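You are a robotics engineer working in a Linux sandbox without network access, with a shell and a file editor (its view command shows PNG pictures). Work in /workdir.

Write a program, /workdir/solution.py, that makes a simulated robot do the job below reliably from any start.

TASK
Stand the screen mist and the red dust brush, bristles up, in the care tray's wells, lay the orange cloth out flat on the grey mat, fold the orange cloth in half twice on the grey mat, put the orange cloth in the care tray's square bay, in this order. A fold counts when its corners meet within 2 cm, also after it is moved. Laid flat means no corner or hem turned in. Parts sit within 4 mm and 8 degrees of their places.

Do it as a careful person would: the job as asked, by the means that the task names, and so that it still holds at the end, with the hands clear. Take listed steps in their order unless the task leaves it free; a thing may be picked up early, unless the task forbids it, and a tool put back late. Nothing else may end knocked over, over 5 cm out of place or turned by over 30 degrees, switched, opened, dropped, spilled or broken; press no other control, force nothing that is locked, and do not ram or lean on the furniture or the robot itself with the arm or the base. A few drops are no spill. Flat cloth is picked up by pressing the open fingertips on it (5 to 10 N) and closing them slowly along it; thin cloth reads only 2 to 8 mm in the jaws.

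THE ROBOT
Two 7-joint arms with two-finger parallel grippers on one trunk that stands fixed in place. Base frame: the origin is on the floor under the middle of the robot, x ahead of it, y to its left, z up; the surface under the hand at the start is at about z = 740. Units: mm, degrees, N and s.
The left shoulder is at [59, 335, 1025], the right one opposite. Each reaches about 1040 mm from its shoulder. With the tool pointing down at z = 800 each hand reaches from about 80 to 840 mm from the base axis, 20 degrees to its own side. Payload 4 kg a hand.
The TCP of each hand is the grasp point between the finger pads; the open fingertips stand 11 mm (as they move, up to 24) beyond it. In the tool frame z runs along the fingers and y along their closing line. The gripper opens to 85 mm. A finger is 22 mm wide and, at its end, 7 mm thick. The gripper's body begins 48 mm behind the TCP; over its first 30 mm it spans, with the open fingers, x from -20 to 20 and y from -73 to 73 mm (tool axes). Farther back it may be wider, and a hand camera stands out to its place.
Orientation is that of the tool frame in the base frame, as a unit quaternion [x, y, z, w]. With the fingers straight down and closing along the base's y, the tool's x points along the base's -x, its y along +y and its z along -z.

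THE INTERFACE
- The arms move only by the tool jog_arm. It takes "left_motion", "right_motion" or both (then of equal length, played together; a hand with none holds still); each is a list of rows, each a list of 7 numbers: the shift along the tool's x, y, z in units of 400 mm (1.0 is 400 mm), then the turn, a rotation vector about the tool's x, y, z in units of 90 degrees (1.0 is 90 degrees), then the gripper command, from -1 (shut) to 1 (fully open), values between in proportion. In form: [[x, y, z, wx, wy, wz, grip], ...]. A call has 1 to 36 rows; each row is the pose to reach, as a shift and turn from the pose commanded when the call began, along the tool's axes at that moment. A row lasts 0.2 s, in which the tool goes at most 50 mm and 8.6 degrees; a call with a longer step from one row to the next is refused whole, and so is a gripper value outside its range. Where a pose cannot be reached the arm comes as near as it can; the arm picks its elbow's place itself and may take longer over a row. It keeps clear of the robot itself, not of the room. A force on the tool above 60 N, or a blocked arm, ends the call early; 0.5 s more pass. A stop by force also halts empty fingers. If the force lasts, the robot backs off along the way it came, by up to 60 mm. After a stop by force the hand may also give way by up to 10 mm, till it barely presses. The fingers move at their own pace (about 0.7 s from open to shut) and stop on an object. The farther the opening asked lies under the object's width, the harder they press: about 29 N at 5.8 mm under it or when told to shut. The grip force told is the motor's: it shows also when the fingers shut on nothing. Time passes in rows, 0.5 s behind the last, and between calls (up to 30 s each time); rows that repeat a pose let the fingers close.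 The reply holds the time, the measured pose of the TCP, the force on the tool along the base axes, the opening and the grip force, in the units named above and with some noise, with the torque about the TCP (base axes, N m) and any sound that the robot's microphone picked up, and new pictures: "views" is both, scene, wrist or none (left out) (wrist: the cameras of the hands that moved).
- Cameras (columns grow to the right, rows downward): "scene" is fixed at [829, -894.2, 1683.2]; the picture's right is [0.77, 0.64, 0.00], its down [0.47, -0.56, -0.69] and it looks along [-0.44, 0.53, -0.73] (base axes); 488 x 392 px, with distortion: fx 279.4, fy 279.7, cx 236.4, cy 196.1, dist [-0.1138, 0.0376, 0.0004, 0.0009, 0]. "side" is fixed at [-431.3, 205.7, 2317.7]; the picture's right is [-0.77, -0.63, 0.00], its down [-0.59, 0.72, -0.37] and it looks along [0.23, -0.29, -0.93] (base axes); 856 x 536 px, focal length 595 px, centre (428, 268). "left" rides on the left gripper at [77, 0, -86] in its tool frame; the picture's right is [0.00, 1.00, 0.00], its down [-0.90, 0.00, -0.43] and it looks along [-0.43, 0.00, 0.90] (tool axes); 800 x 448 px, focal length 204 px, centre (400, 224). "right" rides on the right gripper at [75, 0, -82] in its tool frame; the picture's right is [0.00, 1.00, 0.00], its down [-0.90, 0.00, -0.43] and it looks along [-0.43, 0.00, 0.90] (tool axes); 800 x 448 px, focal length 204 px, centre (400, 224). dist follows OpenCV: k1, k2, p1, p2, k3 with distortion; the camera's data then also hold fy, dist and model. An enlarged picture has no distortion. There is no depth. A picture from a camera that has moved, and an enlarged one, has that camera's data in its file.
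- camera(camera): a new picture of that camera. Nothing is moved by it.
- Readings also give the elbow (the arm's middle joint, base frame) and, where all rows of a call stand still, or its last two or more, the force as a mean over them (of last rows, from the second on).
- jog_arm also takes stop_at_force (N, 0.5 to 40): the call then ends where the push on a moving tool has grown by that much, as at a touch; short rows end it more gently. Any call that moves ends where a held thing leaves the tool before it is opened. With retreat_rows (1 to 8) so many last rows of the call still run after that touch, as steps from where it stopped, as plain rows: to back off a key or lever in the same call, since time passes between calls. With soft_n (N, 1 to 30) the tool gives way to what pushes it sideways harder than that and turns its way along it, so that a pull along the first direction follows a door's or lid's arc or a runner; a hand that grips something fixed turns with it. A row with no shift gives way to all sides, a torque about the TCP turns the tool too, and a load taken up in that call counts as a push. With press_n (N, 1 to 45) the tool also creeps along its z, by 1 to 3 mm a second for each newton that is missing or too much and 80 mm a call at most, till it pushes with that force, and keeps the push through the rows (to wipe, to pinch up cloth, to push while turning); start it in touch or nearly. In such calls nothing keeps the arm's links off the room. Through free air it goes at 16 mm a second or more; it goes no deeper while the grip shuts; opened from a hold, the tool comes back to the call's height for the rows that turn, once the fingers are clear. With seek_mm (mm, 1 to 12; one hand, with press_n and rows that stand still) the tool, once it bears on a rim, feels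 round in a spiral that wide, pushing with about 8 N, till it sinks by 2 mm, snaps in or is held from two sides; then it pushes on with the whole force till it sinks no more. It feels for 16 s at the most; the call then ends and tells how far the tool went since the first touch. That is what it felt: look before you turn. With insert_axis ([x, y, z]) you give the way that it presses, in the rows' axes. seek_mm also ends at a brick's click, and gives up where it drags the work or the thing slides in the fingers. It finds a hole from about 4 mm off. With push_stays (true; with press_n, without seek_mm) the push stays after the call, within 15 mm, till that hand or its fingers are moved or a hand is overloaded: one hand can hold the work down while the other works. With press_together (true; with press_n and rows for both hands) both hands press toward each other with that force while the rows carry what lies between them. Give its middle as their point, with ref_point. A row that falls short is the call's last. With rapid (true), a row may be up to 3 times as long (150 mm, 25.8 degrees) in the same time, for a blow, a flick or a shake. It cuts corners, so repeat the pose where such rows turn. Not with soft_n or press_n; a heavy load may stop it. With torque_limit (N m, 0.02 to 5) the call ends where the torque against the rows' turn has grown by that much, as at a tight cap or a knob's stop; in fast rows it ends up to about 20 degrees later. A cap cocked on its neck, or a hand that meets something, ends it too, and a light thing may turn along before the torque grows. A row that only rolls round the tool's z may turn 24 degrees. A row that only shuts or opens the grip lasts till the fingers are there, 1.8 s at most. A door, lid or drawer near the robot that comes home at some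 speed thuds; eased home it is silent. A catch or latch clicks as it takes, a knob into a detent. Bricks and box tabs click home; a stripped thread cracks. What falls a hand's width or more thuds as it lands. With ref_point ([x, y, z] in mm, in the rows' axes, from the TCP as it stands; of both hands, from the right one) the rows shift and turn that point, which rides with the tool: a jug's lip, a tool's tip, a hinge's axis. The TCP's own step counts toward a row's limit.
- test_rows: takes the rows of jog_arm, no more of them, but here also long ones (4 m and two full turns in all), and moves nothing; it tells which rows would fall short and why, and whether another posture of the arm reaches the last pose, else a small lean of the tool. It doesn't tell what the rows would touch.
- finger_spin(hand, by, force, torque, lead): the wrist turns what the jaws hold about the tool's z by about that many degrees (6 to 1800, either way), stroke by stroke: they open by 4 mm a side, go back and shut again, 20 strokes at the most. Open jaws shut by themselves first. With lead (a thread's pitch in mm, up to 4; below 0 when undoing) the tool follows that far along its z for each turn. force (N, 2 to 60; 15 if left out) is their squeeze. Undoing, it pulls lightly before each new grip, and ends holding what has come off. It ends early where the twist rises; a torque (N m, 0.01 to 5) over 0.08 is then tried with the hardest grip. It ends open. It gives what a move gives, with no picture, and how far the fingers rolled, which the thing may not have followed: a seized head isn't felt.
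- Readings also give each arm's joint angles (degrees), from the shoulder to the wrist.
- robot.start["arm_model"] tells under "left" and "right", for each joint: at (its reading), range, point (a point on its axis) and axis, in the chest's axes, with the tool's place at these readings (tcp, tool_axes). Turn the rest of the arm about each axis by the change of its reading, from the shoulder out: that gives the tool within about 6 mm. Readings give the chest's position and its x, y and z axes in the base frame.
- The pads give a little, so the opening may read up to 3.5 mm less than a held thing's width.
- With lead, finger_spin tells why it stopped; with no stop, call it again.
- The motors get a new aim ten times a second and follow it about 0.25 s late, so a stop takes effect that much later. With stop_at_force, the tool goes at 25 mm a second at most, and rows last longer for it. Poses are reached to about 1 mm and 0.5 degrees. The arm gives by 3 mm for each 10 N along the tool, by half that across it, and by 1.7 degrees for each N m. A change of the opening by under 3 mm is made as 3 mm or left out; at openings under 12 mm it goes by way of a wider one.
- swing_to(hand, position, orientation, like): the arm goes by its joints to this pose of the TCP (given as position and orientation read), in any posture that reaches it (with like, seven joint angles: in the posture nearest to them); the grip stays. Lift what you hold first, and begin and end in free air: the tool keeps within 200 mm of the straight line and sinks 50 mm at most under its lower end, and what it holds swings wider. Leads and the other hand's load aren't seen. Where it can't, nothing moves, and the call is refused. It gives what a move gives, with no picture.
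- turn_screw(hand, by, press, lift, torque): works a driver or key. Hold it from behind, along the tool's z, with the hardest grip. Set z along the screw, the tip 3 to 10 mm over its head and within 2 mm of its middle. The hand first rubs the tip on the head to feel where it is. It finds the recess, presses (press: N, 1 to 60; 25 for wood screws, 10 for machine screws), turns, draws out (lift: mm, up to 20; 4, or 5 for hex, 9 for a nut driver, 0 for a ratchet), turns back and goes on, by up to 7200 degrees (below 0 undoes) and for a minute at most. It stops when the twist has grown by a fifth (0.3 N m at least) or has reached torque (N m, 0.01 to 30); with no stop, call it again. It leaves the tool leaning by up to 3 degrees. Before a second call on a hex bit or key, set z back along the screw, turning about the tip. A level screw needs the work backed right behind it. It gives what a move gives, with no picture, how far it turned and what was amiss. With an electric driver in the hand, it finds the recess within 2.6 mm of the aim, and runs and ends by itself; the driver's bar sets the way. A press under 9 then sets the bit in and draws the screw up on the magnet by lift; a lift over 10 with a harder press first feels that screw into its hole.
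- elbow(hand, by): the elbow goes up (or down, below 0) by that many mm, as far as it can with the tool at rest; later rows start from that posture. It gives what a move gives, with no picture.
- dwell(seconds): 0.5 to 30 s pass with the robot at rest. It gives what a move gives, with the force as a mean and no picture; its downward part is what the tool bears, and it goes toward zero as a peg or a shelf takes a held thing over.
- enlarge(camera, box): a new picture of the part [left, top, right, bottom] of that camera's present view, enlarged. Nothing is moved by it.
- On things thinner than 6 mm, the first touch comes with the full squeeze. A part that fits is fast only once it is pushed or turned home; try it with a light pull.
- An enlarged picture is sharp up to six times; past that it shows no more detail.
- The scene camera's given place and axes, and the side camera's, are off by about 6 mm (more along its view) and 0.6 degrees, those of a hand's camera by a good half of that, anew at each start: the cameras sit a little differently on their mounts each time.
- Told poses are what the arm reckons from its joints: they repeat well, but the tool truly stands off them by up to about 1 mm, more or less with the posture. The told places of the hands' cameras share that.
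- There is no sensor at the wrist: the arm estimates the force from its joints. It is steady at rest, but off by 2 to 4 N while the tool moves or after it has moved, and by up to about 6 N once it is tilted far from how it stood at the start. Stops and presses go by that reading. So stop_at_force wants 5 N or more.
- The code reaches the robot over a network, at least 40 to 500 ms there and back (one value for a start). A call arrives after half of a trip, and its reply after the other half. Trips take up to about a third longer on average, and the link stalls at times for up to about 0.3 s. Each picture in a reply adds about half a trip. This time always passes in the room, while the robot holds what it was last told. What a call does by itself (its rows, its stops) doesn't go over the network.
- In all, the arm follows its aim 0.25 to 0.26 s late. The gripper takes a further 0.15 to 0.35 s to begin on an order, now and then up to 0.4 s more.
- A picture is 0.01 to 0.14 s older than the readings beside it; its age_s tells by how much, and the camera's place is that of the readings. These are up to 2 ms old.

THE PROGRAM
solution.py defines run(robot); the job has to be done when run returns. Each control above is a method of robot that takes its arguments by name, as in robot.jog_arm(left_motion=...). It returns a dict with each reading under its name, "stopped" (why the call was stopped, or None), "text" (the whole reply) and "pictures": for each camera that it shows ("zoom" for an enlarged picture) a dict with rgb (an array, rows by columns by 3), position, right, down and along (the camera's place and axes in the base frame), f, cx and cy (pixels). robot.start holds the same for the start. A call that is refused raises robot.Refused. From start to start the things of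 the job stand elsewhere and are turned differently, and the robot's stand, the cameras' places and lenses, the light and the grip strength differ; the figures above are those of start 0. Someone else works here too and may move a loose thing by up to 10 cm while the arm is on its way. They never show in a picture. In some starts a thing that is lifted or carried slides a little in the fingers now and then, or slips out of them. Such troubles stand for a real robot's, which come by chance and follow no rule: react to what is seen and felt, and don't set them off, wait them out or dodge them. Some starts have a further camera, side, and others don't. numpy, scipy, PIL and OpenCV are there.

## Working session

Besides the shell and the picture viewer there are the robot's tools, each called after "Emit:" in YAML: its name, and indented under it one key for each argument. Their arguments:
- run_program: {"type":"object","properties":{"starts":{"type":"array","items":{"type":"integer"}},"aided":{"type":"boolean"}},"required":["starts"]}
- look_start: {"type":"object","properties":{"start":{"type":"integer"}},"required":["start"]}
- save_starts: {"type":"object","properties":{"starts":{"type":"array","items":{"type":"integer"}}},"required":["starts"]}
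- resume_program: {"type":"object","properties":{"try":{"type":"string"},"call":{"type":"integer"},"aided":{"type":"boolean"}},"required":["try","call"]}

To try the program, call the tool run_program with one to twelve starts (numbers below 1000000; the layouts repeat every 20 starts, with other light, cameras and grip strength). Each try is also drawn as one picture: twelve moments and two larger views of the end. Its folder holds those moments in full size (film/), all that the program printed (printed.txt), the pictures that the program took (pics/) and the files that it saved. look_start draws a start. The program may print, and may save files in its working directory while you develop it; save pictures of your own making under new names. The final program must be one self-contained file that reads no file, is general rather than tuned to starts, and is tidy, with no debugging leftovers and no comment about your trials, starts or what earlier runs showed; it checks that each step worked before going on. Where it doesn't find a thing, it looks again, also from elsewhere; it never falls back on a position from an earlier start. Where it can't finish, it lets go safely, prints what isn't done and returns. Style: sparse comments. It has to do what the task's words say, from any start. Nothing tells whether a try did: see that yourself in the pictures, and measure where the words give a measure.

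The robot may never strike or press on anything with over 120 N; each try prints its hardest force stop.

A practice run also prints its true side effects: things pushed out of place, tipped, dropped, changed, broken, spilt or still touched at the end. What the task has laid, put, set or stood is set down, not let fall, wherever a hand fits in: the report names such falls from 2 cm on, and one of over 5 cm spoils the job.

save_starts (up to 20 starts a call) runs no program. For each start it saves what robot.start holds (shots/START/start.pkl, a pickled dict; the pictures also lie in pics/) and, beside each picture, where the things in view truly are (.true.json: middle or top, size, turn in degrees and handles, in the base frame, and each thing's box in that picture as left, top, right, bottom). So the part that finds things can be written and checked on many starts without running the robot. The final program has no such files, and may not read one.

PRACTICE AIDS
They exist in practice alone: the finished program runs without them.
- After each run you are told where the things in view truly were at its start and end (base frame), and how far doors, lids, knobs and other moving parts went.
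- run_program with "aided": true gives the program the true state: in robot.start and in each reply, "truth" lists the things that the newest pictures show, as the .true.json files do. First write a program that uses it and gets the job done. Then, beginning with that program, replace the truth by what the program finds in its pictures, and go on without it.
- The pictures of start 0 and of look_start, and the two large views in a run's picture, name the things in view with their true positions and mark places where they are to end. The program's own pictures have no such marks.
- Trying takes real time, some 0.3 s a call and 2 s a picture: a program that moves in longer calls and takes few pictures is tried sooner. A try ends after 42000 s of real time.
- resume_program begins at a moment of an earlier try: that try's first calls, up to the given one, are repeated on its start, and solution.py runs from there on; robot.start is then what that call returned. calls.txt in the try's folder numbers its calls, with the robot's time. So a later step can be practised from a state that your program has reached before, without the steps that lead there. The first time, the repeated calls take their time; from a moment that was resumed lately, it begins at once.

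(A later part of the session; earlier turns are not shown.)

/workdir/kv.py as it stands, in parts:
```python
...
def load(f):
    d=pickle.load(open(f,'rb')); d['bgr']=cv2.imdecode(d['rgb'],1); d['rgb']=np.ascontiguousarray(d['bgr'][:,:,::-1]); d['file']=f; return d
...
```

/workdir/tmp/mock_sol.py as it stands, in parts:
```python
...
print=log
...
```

View /workdir/tmp/a.png

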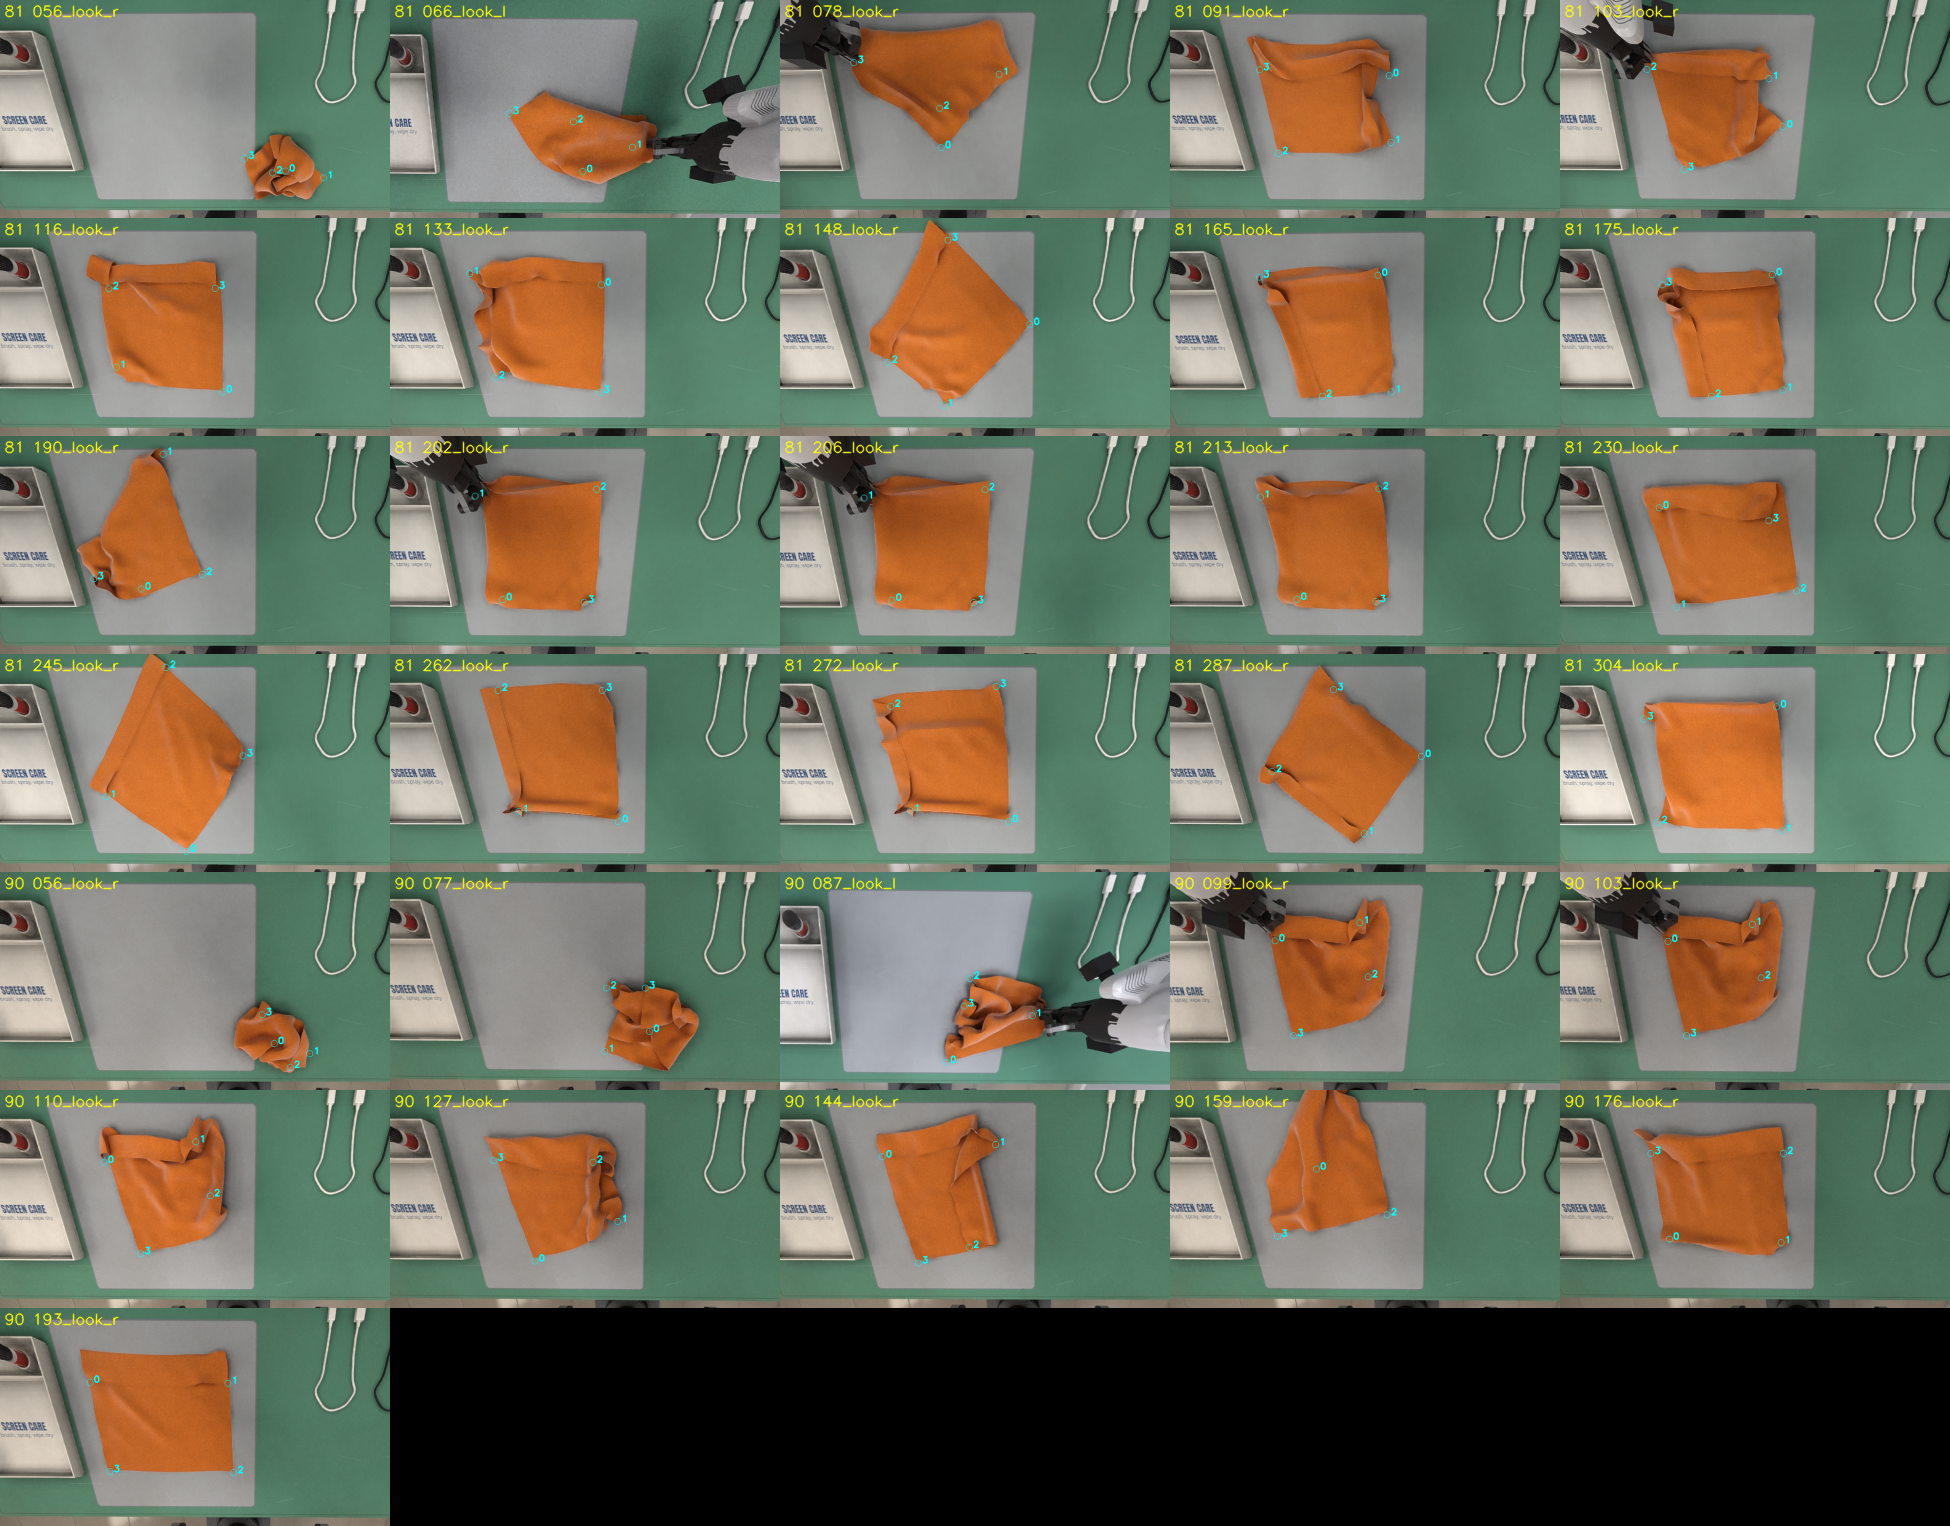

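```bash
cd /workdir && grep -nE '^#(19[4-9]|20[0-2]|21[3-9]|22[0-3]|23[7-9]|24[0-8]) ' runs/070_start91/log.txt | grep -vE 'enla|came' | sed -E 's/^[0-9]+://; s/ C\[\[.*\]\] [0-9.]+//; s/ F\[[^]]*\]//g; s/ T-?[0-9.]+ r-?[0-9.]+//g; s/ jog_//' | cut -c1-260; grep -B1 -A1 'PINCH' runs/070_start91/log.txt | grep PINCH | sed -n '9,20p'; python3 - <<'E'
import pickle,glob
for f in sorted(glob.glob('/workdir/runs/070_start91/k*look*_r.pkl'))[::2]:
    n=pickle.load(open(f,'rb'))['now']; print(f[-18:-11],[round(x) for x in n['left_joint angles']],[round(x) for x in n['right_joint angles']])
E
```

```text
#194 397.9s/3179 let_go<open_up | r [580,-217,775] [47,0,0] w50.9
#195 399.1s/3187 rise<let_go | r [579,-218,861] [47,0,0] w50.6
#196 402.2s/3195 look<_lk | l [527,194,1061] [0,8,0] w84.8 | r [528,-136,1061] [0,8,0] w85.1
#199 405.2s/3205 open_up<spread | l [497,454,1101] [0,0,0] w84.8
#200 408.1s/3212 touch_down<pinch | r [590,-162,929] [61,3,0] w51.2 !! right hand out of reach,approached as far as the arm can: row 8 (row 8: joint 6,7 at its end (1 is at the shoulder); short by 10.0 mm and 4.0 degree
#201 409.1s/3214 rise<touch_down | r [590,-162,929] [61,3,0] w51.2
#202 412.6s/3224 look<_lk | l [528,194,1060] [0,8,0] w84.8 | r [529,-136,1061] [0,8,0] w85.1
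#213 430.3s/3274 rise<touch_down | r [582,-167,921] [62,3,0] w80.3
#214 433.8s/3282 look<_lk | l [528,195,1061] [0,8,0] w84.8 | r [528,-135,1061] [0,8,0] w85.1
#217 436.8s/3292 open_up<spread | l [496,454,1103] [0,0,0] w84.8
#218 438.8s/3297 touch_down<pinch | r [582,-220,810] [14,0,0] w51.2
#219 440.2s/3305 touch_down<pinch | r [582,-220,766] [15,0,0] w51.2
#220 441.9s/3324 pinch<pinch_best | r [582,-220,762] [15,0,0] w51.5
#221 445.1s/3368 gather<pinch | r [577,-197,765] [14,0,-1] w1.9
#222 446.5s/3388 gather<pinch | r [575,-196,782] [15,0,0] w1.9
#223 451.1s/3440 carry<trail | r [579,158,1177] [18,25,13] w1.9
#237 487.8s/3997 look<_lk | r [527,-6,1061] [0,8,0] w85.1
#239 490.5s/4023 let_go<turn_over | l [733,153,779] [-67,0,0] w50.6
#240 492.4s/4027 rise<let_go | l [734,154,860] [-67,0,0] w50.6
#241 495.4s/4034 look<_lk | l [528,194,1061] [0,8,0] w85.1 | r [529,-136,1061] [0,8,0] w85.1
#244 500.2s/4047 touch_down<pinch | l [611,219,812] [-91,0,0] w51.2 | r [530,-24,811] [75,0,0] w51.2
#245 501.8s/4056 touch_down<pinch | l [612,221,765] [-91,0,0] w51.2 | r [530,-23,765] [75,0,0] w51.2
#246 503.5s/4075 pinch<turn_out | l [612,220,762] [-91,0,0] w51.5 | r [530,-23,762] [75,0,0] w51.8
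#247 505.8s/4106 gather<pinch | l [626,220,765] [-91,0,0] w21.1 | r [543,-26,765] [74,1,0] w23.7 !! right hand out of reach,approached as far as the arm can: row 5 (row 5: joint 7 at its end (1 is at the shoulder); short by 3.0 mm and 0.0 degrees)
#248 507.9s/4134 gather<pinch | l [626,220,780] [-91,0,0] w1.9 | r [541,-28,767] [74,0,0] w2.6 !! right hand out of reach,approached as far as the arm can: row 2 (row 2: joint 7 at its end (1 is at the shoulder); short by 11.0 mm and 1.0 degrees)
   PINCH right start [629, -179] out 6 span 51.0 share 1.0 tilt [97, 0, 0]
   PINCH right start [621, -179] out 6 span 66.0 share 1.0 tilt [96, 0, 0]
   PINCH right start [614, -180] out 6 span 80.0 share 1.0 tilt [96, 0, 0]
   PINCH right start [582, -220] out -75 span 51.0 share 1.0 tilt [15, 0, 0]
   PINCH left start [652, -26] out 8 span 51.0 share 1.0 tilt [-81, 0, 0]
   PINCH left start [612, 220] out 178 span 51.0 share 1.0 tilt [-91, 0, 0]
   PINCH right start [530, -23] out 164 span 51.0 share 1.0 tilt [75, 0, 0]
   PINCH left start [618, 226] out 165 span 51.0 share 1.0 tilt [75, 0, 0]
   PINCH right start [545, -36] out 161 span 51.0 share 1.0 tilt [71, 0, 0]
   PINCH left start [720, 182] out -40 span 51.0 share 1.0 tilt [49, 0, 0]
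   PINCH right start [711, -72] out -9 span 51.0 share 1.0 tilt [81, 0, 0]
   PINCH left start [710, 183] out -41 span 66.0 share 1.0 tilt [48, 0, 0]
91/k056 [36, 19, 26, 83, -7, 72, -10] [45, 23, 32, 78, -10, 75, -14]
91/k091 [31, 19, 18, 82, -4, 72, -12] [41, 22, 26, 78, -8, 74, -16]
91/k115 [30, 19, 17, 82, -3, 72, -14] [41, 23, 26, 77, -8, 74, -16]
91/k129 [28, 19, 15, 82, -3, 72, -14] [38, 22, 21, 77, -5, 74, -18]
91/k149 [-14, 27, -51, 80, 25, 77, -37] [38, 22, 21, 78, -5, 74, -18]
91/k177 [-5, 22, -34, 81, 16, 74, -30] [-14, 48, -89, 75, -124, -96, 117]
91/k204 [-5, 22, -34, 80, 17, 74, -30] [-14, 52, -97, 75, -118, -101, 113]
91/k216 [-5, 22, -34, 80, 16, 74, -29] [-14, 52, -96, 75, -118, -101, 113]
91/k243 [-6, 22, -35, 81, 17, 74, -30] [-14, 41, -77, 76, -134, -88, 123]
91/k267 [-3, 22, -32, 80, 16, 74, -30] [-14, 52, -96, 76, -119, -100, 113]
91/k277 [-4, 22, -32, 80, 16, 74, -29] [-14, 53, -97, 76, -118, -101, 113]
91/k297 [-2, 22, -31, 80, 16, 74, -30] [-14, 46, -86, 75, -127, -93, 118]
```

```bash
cd /workdir; wc -l src/*.py | tail -50; cat build.sh; cat src/cloth.py
```

```text
    78 src/bench.py
    78 src/blog.py
   380 src/cloth.py
    21 src/const.py
    50 src/dev.py
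    22 src/exp1.py
    16 src/exp10.py
     9 src/exp11.py
     6 src/exp12.py
    44 src/exp13.py
    18 src/exp14.py
    26 src/exp15.py
    23 src/exp16.py
    29 src/exp17.py
    26 src/exp18.py
    23 src/exp19.py
    12 src/exp2.py
    20 src/exp20.py
     9 src/exp21.py
    12 src/exp22.py
    26 src/exp23.py
    33 src/exp24.py
    33 src/exp25.py
    39 src/exp26.py
    44 src/exp27.py
    42 src/exp28.py
     9 src/exp29.py
    19 src/exp3.py
    20 src/exp30.py
    37 src/exp31.py
     7 src/exp32.py
     6 src/exp33.py
    17 src/exp4.py
    32 src/exp5.py
    58 src/exp6.py
    65 src/exp7.py
    74 src/exp8.py
    89 src/exp9.py
   206 src/fold.py
     6 src/guard.py
   251 src/items.py
    36 src/main.py
    17 src/resume.py
    89 src/rig.py
   105 src/shape.py
     9 src/t.py
   153 src/tray.py
   135 src/vis.py
    71 src/xlib.py
  2817 total
#!/bin/bash
cd /workdir/src; L=""; for f in base const vis shape bench rig tray items cloth fold main; do [ -f $f.py ] && L="$L $f.py"; done
cat $L $(for a in "$@"; do echo $a.py; done) > ../solution.py; python3 -m py_compile ../solution.py; date


class Pinch:
    """The fingers start span apart along out; the outer one does its share of gathering the cloth."""

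    def __init__(self, middle, out, span, share=0.5, tilt=None):
        self.start, self.out, self.span, self.share = np.array(middle[:2], float), unit(out), span, share
        self.end, self.tilt = self.middle(0), tilt

    @classmethod
    def at_hem(cls, outer, inward, span):
        """The outer fingertip stands on outer, and the inner one stays where it is."""
        return cls(outer + unit(inward) * (span / 2 + 3.5), -inward, span, 1.0)

    @classmethod
    def at_corner(cls, corner, span):
        return [cls.at_hem(corner.tip + corner.inward * 7, corner.inward, span)] + [
            cls.at_hem(corner.tip + corner.legs[leg] * 3 + corner.legs[1 - leg] * 9, corner.legs[leg], span) for leg in (0, 1)]

    @classmethod
    def at_side(cls, sight, corner, other, span):
        """Best closed along the side that leads off from the line to the other hand: then no cloth overhangs the fingers."""
        inward = unit(other - corner.tip)
        down = normal(inward) * np.sign(normal(inward) @ (sight.line.mean(0) - corner.tip))
        leg = corner.legs[1 - corner.leg_to(other)[0]]
        way = toward(heading(down) + np.clip(wrap(heading(leg) - heading(down)), -45, 45))
        steps = np.arange(-25.0, 120)
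        for inset in (10, 16, 22, 28):
            line = corner.tip + unit(inward - way * (inward @ way)) * inset + steps[:, None] * way
            covered = np.flatnonzero(sight.covers(line))
            if len(covered) > span + 12:
                return [cls.at_hem(line[covered[0]] + way * 5, way, span)] + cls.at_corner(corner, span)[:1]
        return cls.at_corner(corner, span)

    def middle(self, opening):
        return self.start - self.out * (self.span - opening) * (self.share - 0.5)

    def footprint(self):
        return self.start + np.linspace(-0.55, 0.4, 20)[:, None] * self.span * self.out


class Hands(Placer):
    """Pinches, carries and lets go of cloth."""

    def __init__(self, robot):
        super().__init__(robot)
        self.grips = {}
        self.taut = CLOTH

    def aim(self, h, pinch):
        """Gives the pinch a tilt for this hand; tells whether the hand reaches it and stays clear of the tray."""
        away = heading(pinch.start - self.arms[h].shoulder[:2])
        pinch.tilt = self.level_tilt(h, [pinch.start, pinch.end], away + wrap(heading(pinch.out) + 90 - away, 180))
        jaws = pinch.start + np.array([[-1], [1]]) * pinch.out * (pinch.span / 2 + 18)
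        return pinch.tilt is not None and self.tray.outside(jaws).min() > 16

    def best_pinch(self, h, sight, pinches):
        """The cost and the pinch on the smoothest cloth that the hand reaches well; earlier ones are preferred."""
        costs = [(min(sight.roughness(k.footprint()), 4) / 2 + k.tilt[1] / 20 + 0.8 * (i > 0), k)
                 for i, k in enumerate(pinches) if self.aim(h, k)]
        return min(costs, key=lambda item: item[0], default=(np.inf, None))

    def clash(self, pinches):
        """Whether the two hands or their cameras would come too near to each other."""
        if len(pinches) < 2:
            return False
        left, right = (at(pinches[h].end, 0) + turn_of(pinches[h].tilt).apply([[0, 0, -110], [77, 0, -110], [0, 0, -300]])
                       for h in HANDS)
        return (np.linalg.norm(left[:, None] - right, axis=2) < np.array([[150, 100, 0], [100, 75, 0], [0, 0, 170]])).any()

    def grips_now(self):
        return {h: Pinch(self.tip(h), k.out, k.span, tilt=self.tilt(h)) for h, k in self.grips.items()}

    def touch_down(self, places, tilts, openings, clear=90):
        """Brings the parted fingertips down to just over the places."""
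        def pose(h, height):
            return at(places[h], self.floor(places[h]) + height) - to_tip(tilts[h], openings[h]), tilts[h], openings[h]

        def over(h):
            p = pose(h, clear)[0]
            return p, self.lean_to_reach(h, p, tilts[h], spare=5), openings[h]

        if (self.run({h: [over(h), pose(h, 50)] for h in places})
                and self.run({h: [pose(h, 18), pose(h, 4)] for h in places}, step=25)):
            return True
        self.rise(places)
        return False

    def pinch(self, pinches, press=9, tidy=True):
        """Presses the open fingertips on the cloth and closes them along it; tells whether all hands hold it."""
        if not self.touch_down({h: k.start for h, k in pinches.items()}, {h: k.tilt for h, k in pinches.items()},
                               {h: k.span for h, k in pinches.items()}):
            return False
        self.run({h: [(None,)] for h in pinches}, hold=4, press_n=press)
        return self.gather(pinches, press, tidy)

    def gather(self, pinches, press=9, tidy=True):
        for _ in range(5):
            wide = {h: min(self.width(h), k.span) for h, k in pinches.items()}
            shares = np.linspace(1, 0, int(max(wide.values()) / 6) + 2)[1:]
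            if self.run({h: [(self.pos(h) + at(k.middle(w) - k.middle(wide[h]), 0), None, w) for w in shares * wide[h]]
                         for h, k in pinches.items()}, hold=3, press_n=press):
                break
        for h, k in pinches.items():
            self.grips[h] = k
        self.run({h: [(self.pos(h) + UP * 20,)] for h in pinches}, step=10, hold=1)
        if all(self.holds(h) for h in pinches):
            return True
        if tidy:
            self.unpinch(pinches)
        else:
            self.let_go(pinches)
        return False

    def holds(self, h):
        return self.width(h) > 0.6

    def tip(self, h):
        return self.pos(h) + to_tip(self.tilt(h))

    def tip_pose(self, h, u, v, height, yaw, pitch=0.0):
        """The pose that has the shut fingertips over this place of the mat."""
        tip = at(self.mat.world(u, v), self.z + height)
        tilt = self.reachable(h, tip + UP * 24, yaw, pitch)
        return tip - to_tip(tilt), tilt

    def lifted(self, h, height):
        tip = at(self.tip(h), self.z + height)
        tilt = self.lean_to_reach(h, tip + UP * 24, self.tilt(h))
        return tip - to_tip(tilt), tilt

    def carry(self, paths, step=40, hold=0):
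        self.run(paths, step=step, hold=hold)
        if not all(self.holds(h) and norm(self.pos(h) - path[-1][0]) < 20 for h, path in paths.items()):
            raise Slipped

    def unpinch(self, hands, pull=0.0):
        """Presses the pleat down and draws it open again, as the pinch in reverse."""
        self.run({h: [(self.pos(h) - UP * (self.tip(h)[2] - self.z - 3),)] for h in hands}, step=10)
        self.run({h: [(None,)] for h in hands}, hold=3, press_n=5)
        paths = {}
        for h in hands:
            k = self.grips.pop(h)
            out = at(toward(heading(k.out) + self.tilt(h)[0] - k.tilt[0]), 0)
            paths[h] = [(self.pos(h) + out * w * (k.share - 0.5), None, w) for w in np.linspace(0, k.span + 5, 10)[1:]]
            paths[h] += [(paths[h][-1][0] + out * s,) for s in np.arange(6, pull + 1, 6)]
        self.run(paths, hold=1, press_n=5)
        self.run({h: [(self.pos(h) + UP * 30,)] for h in hands}, step=15)

    def let_go(self, hands):
        """Opens the hands where they are, low over the bench, and lifts them off."""
        self.run({h: [(None, None, 50)] for h in hands}, hold=3)
        self.rise(hands)
        for h in hands:
            self.grips.pop(h, None)

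    def recover(self):
        """After a slip, trails what still hangs from the hands onto the mat and lets go."""
        held = [h for h in self.grips if self.holds(h)]
        free = [h for h in HANDS if h not in held]
        if free:
            self.rise(free, 200)
            self.run({h: [(*self.rest_pose(h), 85)] for h in free})
        if held:
            paths = {}
            for h in held:
                u, v = self.mat.local(self.tip(h))
                drop = self.tip(h)[2] - self.z
                u = np.clip(u + np.sign(-u) * drop * 0.7, -120, 100) if len(held) > 1 else np.clip(u, -100, 60)
                v = np.clip(v + (len(held) == 1) * SIDE[h] * drop * 0.7, -220, 160)
                paths[h] = [self.tip_pose(h, u, v, 14, self.tilt(h)[0])]
            self.run(paths, step=32)
            self.let_go(held)
        self.grips = {}

    def look(self):
        """Shows the cloth to the cameras of the hands that are free, if need be from several places."""
        hands = [h for h in HANDS if h not in self.grips]
        for shift in (vec(0, 0), vec(40, -200), vec(0, 200), vec(-100, 0)):
            view, paths = Frame(self.mat.world(shift), self.mat.angle), {}
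            for h in hands:
                p = at(view.world(-90, 165 * SIDE[h] - (25 if len(hands) > 1 else 105 * SIDE[h])), self.z + 320)
                low = at(self.pos(h), max(self.pos(h)[2], self.z + 130))
                paths[h] = [(low, self.lean_to_reach(h, low, self.tilt(h))), (p, self.reachable(h, p, view.angle, 8), 85)]
            if not self.run(paths, hold=1):
                self.run({h: [(path[-1][0],), path[-1]] for h, path in paths.items()}, hold=1)
            area = lift_to(Frame(view.world(-15, -90), view.angle, (225, 340)).corners(), self.z)
            sight = Sight.of([self.picture(h, area) for h in hands], Chart(view.world(0, -90), vec(300, 440), self.z + 1),
                             [self.tip(h) for h in self.grips])
            if sight:
                return sight
        raise GiveUp("the orange cloth was not found")


class Cloth(Hands):
    """Lays the cloth out flat."""

    def stretch(self, most=390):
        """Draws the hands apart until the cloth between them is taut, and tells how far apart that is."""
        across = self.tip("left") - self.tip("right")
        more = unit(across) * max(most - norm(across), 6) / 2
        self.run({h: [(self.pos(h) + SIDE[h] * more,)] for h in HANDS}, step=2, stop_at_force=5)
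        if not all(self.holds(h) for h in HANDS):
            raise Slipped
        self.taut = norm(self.tip("left") - self.tip("right"))
        return self.taut

    def lay_away(self, slant=0):
        """Lifts the cloth between both hands and lays it down away from the robot; tells where they then hold it."""
        across = self.tip("left")[:2] - self.tip("right")[:2]
        yaws = {h: self.tilt(h)[0] + wrap(self.mat.angle + 90 - heading(across)) for h in HANDS}

        def poses(width, slant, *places):
            lane = Frame((0, min(0.0, 150 - width / 2) - 0.6 * slant), slant)
            return {h: [self.tip_pose(h, *lane.world(u, SIDE[h] * width / 2), z, np.clip(yaws[h] + slant, -100, 100))
                        for u, z in places] for h in HANDS}

        high = poses(max(norm(across), 190), 0, (-90, 315), (-150, 315))
        self.carry({h: [self.lifted(h, 170)] + high[h] for h in HANDS}, hold=1)
        width = self.stretch() - 8
        hang = 265 if width < 300 else 215
        end = np.clip(750 - self.mat.middle[0], hang - 180, 115)
        if slant:
            self.carry(poses(width, slant / 2, (-150, 320)))
            self.carry(poses(width, slant, (end - hang - 15, 320)), hold=1)
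        self.carry(poses(width, slant, (end - hang, hang), (end - 50, 50), (end, 14)), step=32)
        return [self.tip(h)[:2] for h in HANDS]

    def pinch_best(self, h, sight, options, misses):
        """Options are costs with the pinches that could serve; after some misses the second best gets its turn."""
        ranked = [(cost + more, pinch) for cost, pinches in options for more, pinch in [self.best_pinch(h, sight, pinches)]]
        ranked = [pinch for cost, pinch in sorted(ranked, key=lambda item: item[0])
                  if cost < np.inf and not self.clash({**self.grips_now(), h: pinch})]
        return bool(ranked) and self.pinch({h: ranked[min(misses // 2 % 2, len(ranked) - 1)]}, tidy=False)

    def turn_over(self):
        """Lays the held cloth down. If it lies doubled, the right hand changes to a free corner and it is laid down again."""
        spent = self.lay_away()
        self.let_go(["right"])
        for misses in range(2):
            sight = self.look()
            if any(cost < 3.5 and not (a.near(spent) or b.near(spent)) for cost, a, b in sight.pairs(spent, self.mat.axes[1])):
                break
            options = [(sight.side_cost(c.tip, spent[0]) + c.cost / 2, Pinch.at_side(sight, c, spent[0], SPANS[misses]))
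                       for c in sight.corners if not c.near(spent)]
            if self.pinch_best("right", sight, options, misses):
                spent = self.lay_away()
                break
        self.let_go(list(self.grips))
        return spent

    def trail(self):
        """Hangs the cloth from the right hand and trails it across the mat."""
        lane, yaw = np.clip(600 - self.mat.middle[0], -100, -40), np.clip(self.tilt("right")[0], -45, 60)
        path = [self.lifted("right", 200)] + [self.tip_pose("right", lane, v, z, yaw) for v, z in ((0, 420), (110, 410))]
        self.carry({"right": path}, hold=2)
        self.carry({"right": [self.tip_pose("right", lane, v, z, yaw)
                              for v, z in ((70, 350), (-175, 80), (-245, 18), (-270, 9))]}, step=32)

    def open_up(self, sight, misses):
        """From a heap to a cloth that has hung from both hands; tells where they let go, None after a miss."""
        def ends(sight, anchor, scale, misses):
            return [(c.cost - norm(c.tip - anchor) / scale, Pinch.at_corner(c, SPANS[misses % 3])) for c in sight.corners]

        aside = at(self.mat.world(-120, 400), self.z + 360)
        self.go("left", aside, self.reachable("left", aside, 0))
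        if not self.pinch_best("right", sight, ends(sight, sight.line.mean(0), 60, misses), misses):
            return None
        self.trail()
        for misses in range(4):
            sight = self.look()
            if self.pinch_best("left", sight, ends(sight, self.tip("right")[:2], 35, misses), misses):
                return self.turn_over()
        self.let_go(["right"])
        return []

    def lay_flat(self, span):
        """Lifts the cloth by its near corners and lays it flat toward the robot."""
        hang = CLOTH - span - 8
        end = self.centre() - CLOTH / 2 + span + 30
        yaws = {h: self.mat.angle + 90 * np.sign(self.tilt(h)[0]) for h in HANDS}

        def poses(width, *places):
            return {h: [self.tip_pose(h, u, SIDE[h] * width / 2, z, yaws[h]) for u, z in places] for h in HANDS}

        high = poses(norm(self.tip("left") - self.tip("right")), (-60, hang + 55))
        self.carry({h: [self.lifted(h, 110)] + high[h] for h in HANDS})
        width = self.stretch() - 8
        self.carry(poses(width, (end + hang + 70, hang + 35)), hold=2)
        self.carry(poses(width, (end + hang + 45, hang - 5), (end + 40, 55), (end - 12, 34), (end - 4, 16)), step=28)
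        self.carry(poses(width, (end, 7)), step=10)
        self.unpinch(HANDS, 12)

    def turn_out(self, sight, spent, across, slant, misses):
        """Lays the cloth out by two of its corners; tells where it was left untidy, None after a miss."""
        span, ranked = SPANS[misses % 3], []
        for cost, left, right in sight.pairs(spent, across)[:5]:
            best = {h: self.best_pinch(h, sight, Pinch.at_side(sight, c, other.tip, span))
                    for h, c, other in (("left", left, right), ("right", right, left))}
            cost += sum(more for more, _ in best.values()) / 2
            if cost < np.inf and not self.clash({h: k for h, (_, k) in best.items()}):
                ranked.append((cost, free_hem(left, right), {h: k for h, (_, k) in best.items()}))
        if not ranked:
            return self.open_up(sight, misses)
        _, free, pinches = sorted(ranked, key=lambda item: item[0])[min(misses // 2 % 2, len(ranked) - 1)]
        if not self.pinch(pinches, tidy=False):
            return None
        if slant:
            spent = self.lay_away(slant)
            self.let_go(HANDS)
            return spent
        if free and all(k.out @ self.mat.axes[0] < -0.5 for k in pinches.values()):
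            self.lay_flat(span)
            return []
        return self.turn_over()

    def tug(self, sight, end, pull):
        """Draws the corners of the near (-1) or far (1) hem apart and away from the cloth's middle."""
        square = sight.box(self.mat.angle)[0]
        out = square.axes[0] * end
        tips = {h: sight.tip_toward(out + square.axes[1] * SIDE[h]) for h in HANDS}
        across, slack = unit(tips["left"] - tips["right"]), np.clip(CLOTH - norm(tips["left"] - tips["right"]), 0, 50)
        starts = {h: tips[h] - out * 11 - across * SIDE[h] * 20 for h in HANDS}
        moves = {h: out * pull + across * SIDE[h] * (slack / 2 + 1) for h in HANDS}
        tilts = {h: self.level_tilt(h, [starts[h], starts[h] + moves[h]], square.angle) for h in HANDS}
        if all(tilt is not None for tilt in tilts.values()) and self.touch_down(starts, tilts, dict.fromkeys(HANDS, 20), 60):
            self.run({h: [(None,)] * 4 + [(self.pos(h) + at(moves[h], 0),)] for h in HANDS}, step=5, press_n=6)
            self.run({h: [(self.pos(h) + UP * 45,)] for h in HANDS}, step=25)

    def smooth(self, sight):
        """Draws the rucks out by the near corners, then by the far ones, and so brings the cloth to its place."""
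        for end, beyond in ((-1, 12), (1, 0)):
            square = sight.box(self.mat.angle)[0]
            hem = end * self.mat.local(square.middle)[0] + square.half[0]
            self.tug(sight, end, np.clip(end * self.centre() + CLOTH / 2 + beyond - hem, CLOTH - 2 * square.half[0] + 8, 70))
            sight = self.look()
        return sight

    def centre(self):
        """Where along the mat the cloth's middle is to lie: nearer to the robot on a far mat."""
        return float(np.clip(650 - self.mat.middle[0], -24, 0))

    def flat(self, sight):
        """Whether the cloth lies on the mat at its full size, with no corner or hem turned in."""
        square, gap = sight.box(self.mat.angle)
        return (square.half.min() > CLOTH / 2 - 4.5 and gap < 10 and sight.area > 3.84 * square.half.prod()
                and self.mat.outside(sight.line).max() < 0 and abs(square.angle - self.mat.angle) < 15)

    def smoothed(self, sight):
        """Smooths a cloth that is all but flat, as long as that helps."""
        for _ in range(2):
            square, gap = sight.box(self.mat.angle)
            if self.flat(sight) or sight.open < 0.76 or gap > 60 or square.half.min() < 120 or abs(square.angle - self.mat.angle) > 15:
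                break
            before, sight = sight, self.smooth(sight)
            if sight.open < before.open + 0.015:
                break
        return sight

    def spread(self):
        """Works on the cloth until it lies flat, and tells the square that it covers."""
        misses = stalls = slant = was = 0
        spent = []
        for _ in range(ROUNDS):
            sight = self.look() if spent else self.smoothed(self.look())
            if self.flat(sight):
                return sight.box(self.mat.angle)[0]
            if not misses:
                # A side hem that is turned in stays clamped in the pinches until the cloth gets a quarter turn.
                stalls = stalls + 1 if not slant and 0.55 < sight.open < was + 0.05 else 0
                across, was = toward(self.mat.angle + (slant or 90)), sight.open
                slant = SLANT * (stalls + (self.taut < 264) > 1)
            try:
                done = self.turn_out(sight, spent, across, slant, misses) if sight.open > 0.3 else self.open_up(sight, misses)
            except Slipped:
                self.recover()
                done = []
            misses, spent = (misses + 1, spent) if done is None else (0, done)
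            slant *= done != []
        raise GiveUp("the orange cloth does not lie flat")
```

```bash
cd /workdir; cat src/fold.py src/main.py
```

```text
def rolled(tilt, way, angle):
    """The tilt with the wrist swung toward way, about the fingertips."""
    turned = tilt_of(Rotation.from_rotvec(at(normal(way), 0) * angle, degrees=True) * turn_of(tilt))
    turned[0] = tilt[0] + wrap(turned[0] - tilt[0])
    return turned


def to_heel(tilt, opening):
    """From the TCP to the fingertips' edge on the side of the camera."""
    return turn_of(tilt).apply([11, 0, tip_length(opening)])


ROLL=[25]; SHIFT=[0]
class Folder(Cloth):
    """Folds the cloth by lifting it along its middle line, and puts it away."""

    def ridge_pose(self, h, xy, z, tilt, way, roll=0.0, opening=None):
        """The fingertips over xy and clear of z; for more reach the hand rolls about the ridge that it holds."""
        for extra in sorted(range(-45, 46, 3), key=abs):
            leaned = rolled(tilt, way, roll + extra)
            x, y, fingers = turn_of(leaned).as_matrix().T
            p = at(xy, z + 11 * abs(x[2]) + ((opening or 0) / 2 + 7) * abs(y[2])) - fingers * tip_length(opening or 0)
            if 12 < self.arms[h].slack(p, leaned) < self.arms[h].length - 262:
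                return p, leaned, opening
        p = at(xy, z + 8) - turn_of(tilt).apply([0, 0, tip_length(opening or 0)])
        return p, self.lean_to_reach(h, p, tilt), opening

    def lay_down(self, ends, tilts, way, course, floor, low, roll=0.0):
        """Trails the cloth along the course (way to go, height, share of the roll), then slips the fingers off it."""
        def pose(h, back, height, share, opening=None):
            return self.ridge_pose(h, ends[h] - way * back, floor + height, tilts[h], way, roll * share, opening)

        self.carry({h: [pose(h, *course[0])] for h in ends}, step=25, hold=1)
        self.carry({h: [pose(h, *point) for point in course[1:] + [(0, low, 1)]] for h in ends}, step=20)
        wide = 40 if roll else 50
        paths = {h: [pose(h, -w / 2, low, 1, w) for w in range(10, wide + 1, 10)]
                 + [pose(h, -wide / 2 - on, low + up, 1, wide) for on, up in ((0, 0), (15, 20), (25, 55))] for h in ends}
        if not self.run(paths, step=12):
            self.run({h: [(self.pos(h) + UP * 5, None, wide)] for h in ends}, hold=3)
            self.rise(ends)
        self.grips = {}

    def lay_ridge(self, middle, way, hang, drag, low, roll):
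        """Lifts the ridge that the hands hold, and lays it down along way with its middle at that place."""
        tips = {h: (self.pos(h) + self.rot(h).apply([0, 0, tip_length(0)]))[:2] for h in HANDS}
        ridge = tips["left"] - tips["right"]
        half = normal(way) * np.sign(normal(way) @ ridge) * norm(ridge) / 2
        tilts = {h: k.tilt + vec(wrap(heading(half) - heading(ridge)), 0, 0) for h, k in self.grips.items()}
        self.carry({h: [self.ridge_pose(h, tips[h], self.z + hang + 5, self.grips[h].tilt, way)] for h in HANDS}, step=20)
        course = [(hang + 35 + drag, hang + 28, 0), (hang + 25 + drag, hang + 3, 0), (hang - 20 + 0.7 * drag, hang - 32, 0),
                  (50 + 0.6 * drag, 48, 0.6), (20, 13 + low, 1)]
        self.lay_down({h: middle + half * SIDE[h] for h in HANDS}, tilts, way, course, self.z, low, roll)

    def fold_once(self, square, span):
        """Lifts the cloth by the middles of its far and near hems and lays it down to the left."""
        pinches = {}
        for h in HANDS:
            place = square.world(SIDE[h] * (square.half[0] - 13), 0)
            tilt = self.level_tilt(h, [place], square.angle, 150)
            if tilt is None:
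                return False
            pinches[h] = Pinch(place + to_tip(tilt)[:2] - turn_of(tilt).apply([0, 0, tip_length(0)])[:2], square.axes[1], span, tilt=tilt)
        self.run({h: [(at(k.start, self.z + 170), self.lean_to_reach(h, at(k.start, self.z + 170), k.tilt))] for h, k in pinches.items()})
        if not self.pinch(pinches):
            return False
        self.lay_ridge(self.mat.world(self.centre(), 60), self.mat.axes[1], square.half[1] - span / 2, 45, 7, 0)
        return True

    def hem(self, h, edge, inward):
        """Where the cloth begins near that edge, from close by."""
        pic = self.picture(h, lift_to(Frame(edge, 0, (50, 30)).corners(), self.z))
        mask, steps = orange(pic["rgb"]) * 1.0, np.arange(-25, 25, 0.5)
        lines = [sample(pic, mask, lift_to(edge + normal(inward) * u + steps[:, None] * inward, self.z + 1)) > 0.5
                 for u in (-36, -10, 0, 10, 36)]
        found = [steps[np.argmax(line)] for line in lines if line.any()]
        return edge + inward * (np.median(found) if found else 0.0)

    def bare_lower_layer(self, strip, span, depth):
        """The flat fingertips draw the upper layer back from the open edge, then rock onto the lower one."""
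        across, edge = strip.axes[1], strip.world(0, -strip.half[1])
        flat, rocked = vec(strip.angle - 90, 2, 0), vec(strip.angle - 90, -22, 0)
        self.go("right", at(edge - across * 8, self.z + 20) - to_heel(flat, span), flat, hold=1)
        edge = self.hem("right", edge, across)
        self.go("right", at(edge - across * 8, self.z + 4) - to_heel(flat, span), step=12)
        self.run({"right": [(None,)] * 5 + [(self.pos("right") + at(across, 0) * (8 + depth),)]}, step=3, press_n=6, hold=1)
        self.go("right", self.pos("right") + to_heel(flat, span) - to_heel(rocked, span), rocked, turn=4, hold=1, press_n=8)
        return Pinch(edge + across * depth, strip.axes[0], span, tilt=rocked)

    def lean_on_crease(self, strip, span):
        """Sets the fingertips beside the crease, so that their slanted faces bear on it."""
        across, crease, tilt = strip.axes[1], strip.world(0, strip.half[1]), vec(strip.angle + 90, -14, 0)
        self.run({"left": [(at(crease + across * out, self.z + up) - to_heel(tilt, span),) for out, up in ((20, 80), (0, 20))]}, hold=1)
        start = self.hem("left", crease, -across) - across * 3
        self.go("left", at(start, self.z + 4) - to_heel(tilt, span), step=12)
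        return Pinch(start, strip.axes[0], span, tilt=tilt)

    def fold_again(self, strip, span, depth):
        """Lifts the doubled cloth across its middle and lays it down toward the robot."""
        across = strip.axes[1]
        strip = Frame(strip.world(SHIFT[0], 0), strip.angle, strip.half)
        self.run({"left": [(at(strip.world(0, strip.half[1] + 150), self.z + 200), vec(strip.angle + 90, -14, 0), span)],
                  "right": [(at(strip.world(0, -strip.half[1] - 20), self.z + 120), vec(strip.angle - 90, 2, 0), span)]})
        pinches = {"right": self.bare_lower_layer(strip, span, depth), "left": self.lean_on_crease(strip, span)}
        self.run({h: [(None,)] for h in HANDS}, hold=4, press_n=7)
        if not self.gather(pinches, 7):
            return False
        self.stretch(norm(self.tip("left") - self.tip("right")) + 16)
        self.carry({h: [(self.pos(h) + UP * 35 - at(across, 0) * SIDE[h],)] for h in HANDS}, step=15)
        if self.left_behind("right", Frame(pinches["right"].start + across * 30, strip.angle, (4, 6))) > 0.5:
            self.unpinch(HANDS)
            return False
        self.lay_ridge(self.mat.world(-145, -90), -self.mat.axes[0], strip.half[0] - span / 2 + 3, 85, 11, ROLL[0])
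        return True

    def left_behind(self, h, patch):
        """The share of this patch of the mat that cloth still covers."""
        points = patch.world(np.mgrid[-1:1:7j, -1:1:7j].reshape(2, -1).T * patch.half)
        pic = self.picture(h)
        return np.nanmean(sample(pic, orange(pic["rgb"]) * 1.0, lift_to(points, self.z + 1)))

    def stow(self, packet, bay, span):
        """Scoops the folded cloth up by its closed corner and draws it low over the tray's rim into the bay."""
        out = unit(packet.axes[1] - packet.axes[0])
        pinch = Pinch.at_hem(packet.world(-packet.half[0], packet.half[1]) + out * 3, -out, span)
        pinch.tilt = vec(packet.angle + 45, 0, 0)
        self.go("right", *self.rest_pose("right"))
        if not self.pinch({"left": pinch}):
            return False
        for u, v, height, yaw, pitch in TOW:
            self.carry({"left": [self.ridge_pose("left", bay.world(u, v), self.z + height, vec(bay.angle + yaw, pitch, 0), out)]}, step=20)
        way = unit(bay.axes[0] + bay.axes[1])
        self.lay_down({"left": bay.world(35, 54)}, {"left": vec(bay.angle - 45, 15, 0)}, way, [(12, 22, 0)], self.z + FLOOR, 9)
        return True

    def folded(self, length, width, slack):
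        """The rectangle that the cloth covers, if it has that size and full corners."""
        frame, gap = self.look().box(self.mat.angle)
        off = 2 * frame.half - (length, width)
        return frame if off.max() < slack and off.min() > -22 and gap < 19 and abs(frame.angle - self.mat.angle) < 20 else None

    def fold_twice(self, attempt):
        """Lays the cloth flat and folds it twice; tells whether the hands got through with that."""
        if not self.fold_once(self.spread(), (46, 60)[attempt % 2]):
            return False
        for depth in (5.5, 9):
            strip = self.folded(CLOTH, CLOTH / 2, 9)
            if not strip:
                return False
            if self.fold_again(strip, 46, depth):
                return True
        return False

    def look_into(self, bay):
        p = at(bay.world(-30, 0), self.z + 260)
        self.go("left", p, self.reachable("left", p, bay.angle, 20), 85, hold=1)
        pic = self.picture("left", lift_to(bay.corners(80), self.z))
        return Sight.of([pic], Chart(bay.middle, vec(190, 190), self.z + FLOOR + 5))

    def in_bay(self, bay):
        """Whether the cloth lies in the bay, still folded."""
        sight = self.look_into(bay)
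        return bool(sight) and sight.box(bay.angle)[0].half.max() < CLOTH / 4 + 7 and bay.outside(sight.line).max() < 4

    def fetch(self, bay):
        """Takes cloth that lies in the bay out of it and trails it back onto the mat."""
        places = bay.world(np.array([(0, 0), (0, -30), (-40, 0), (0, 30), (-40, -30), (25, 0), (-40, 30)]))
        for span in SPANS:
            sight = self.look_into(bay)
            covered = [p for p in places if sight and sight.covers(Frame(p, bay.angle, (5, span / 2)).corners()).all()]
            if not covered:
                return
            if self.pinch({"left": Pinch(covered[0], bay.axes[1], span, tilt=self.level_tilt("left", covered[:1], bay.angle))}):
                lane = np.clip(600 - self.mat.middle[0], -100, -20)
                course = ((130, 300), (90, 200), (-70, 40), (-110, 14))
                self.carry({"left": [self.lifted("left", 300)] + [self.tip_pose("left", lane, v, z, 0) for v, z in course]}, step=30)
                self.let_go(["left"])
                return

    def put_away(self):
        """Tells whether the folded cloth got into the bay as it should."""
        self.see_tray()
        bay = Frame(self.tray.world(BAY, 0), self.mat.angle + wrap(self.tray.angle - self.mat.angle, 90), BAY_HALF)
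        for span in (52, 66, 52):
            packet = self.folded(CLOTH / 2, CLOTH / 2, 11)
            if not packet:
                break
            try:
                if not self.stow(packet, bay, span):
                    continue
            except Slipped:
                self.let_go(["left"])
            if self.in_bay(bay):
                return True
            self.fetch(bay)
        return False

    def fold_and_stow(self):
        for attempt in range(ATTEMPTS):
            try:
                if self.fold_twice(attempt) and self.put_away():
                    return
            except Slipped:
                self.recover()
        raise GiveUp("the orange cloth is not folded in the bay")


class Job(Folder):

    def __init__(self, robot):
        super().__init__(robot)
        self.wells = {}

    def stand_items(self):
        """Stands each thing in its well, unless it is seen there."""
        for item, other in ((MIST, BRUSH), (BRUSH, MIST)):
            if item not in self.wells or not self.seated(item, self.wells[item]):
                self.wells[item] = self.stand_in_well(item, other)

    def work(self):
        self.survey()
        self.go("right", *self.rest_pose("right"))
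        self.stand_items()
        self.fold_and_stow()
        self.stand_items()

    def clear_hands(self):
        """Sets down what the hands still hold and takes them up and away."""
        if self.grips:
            self.recover()
        self.rise(HANDS, 200)
        self.run({h: [(*self.rest_pose(h), 85)] for h in HANDS})


def run(robot):
    job = Job(robot)
    try:
        job.work()
    except GiveUp as trouble:
        print("Not done:", trouble)
    job.clear_hands()
```

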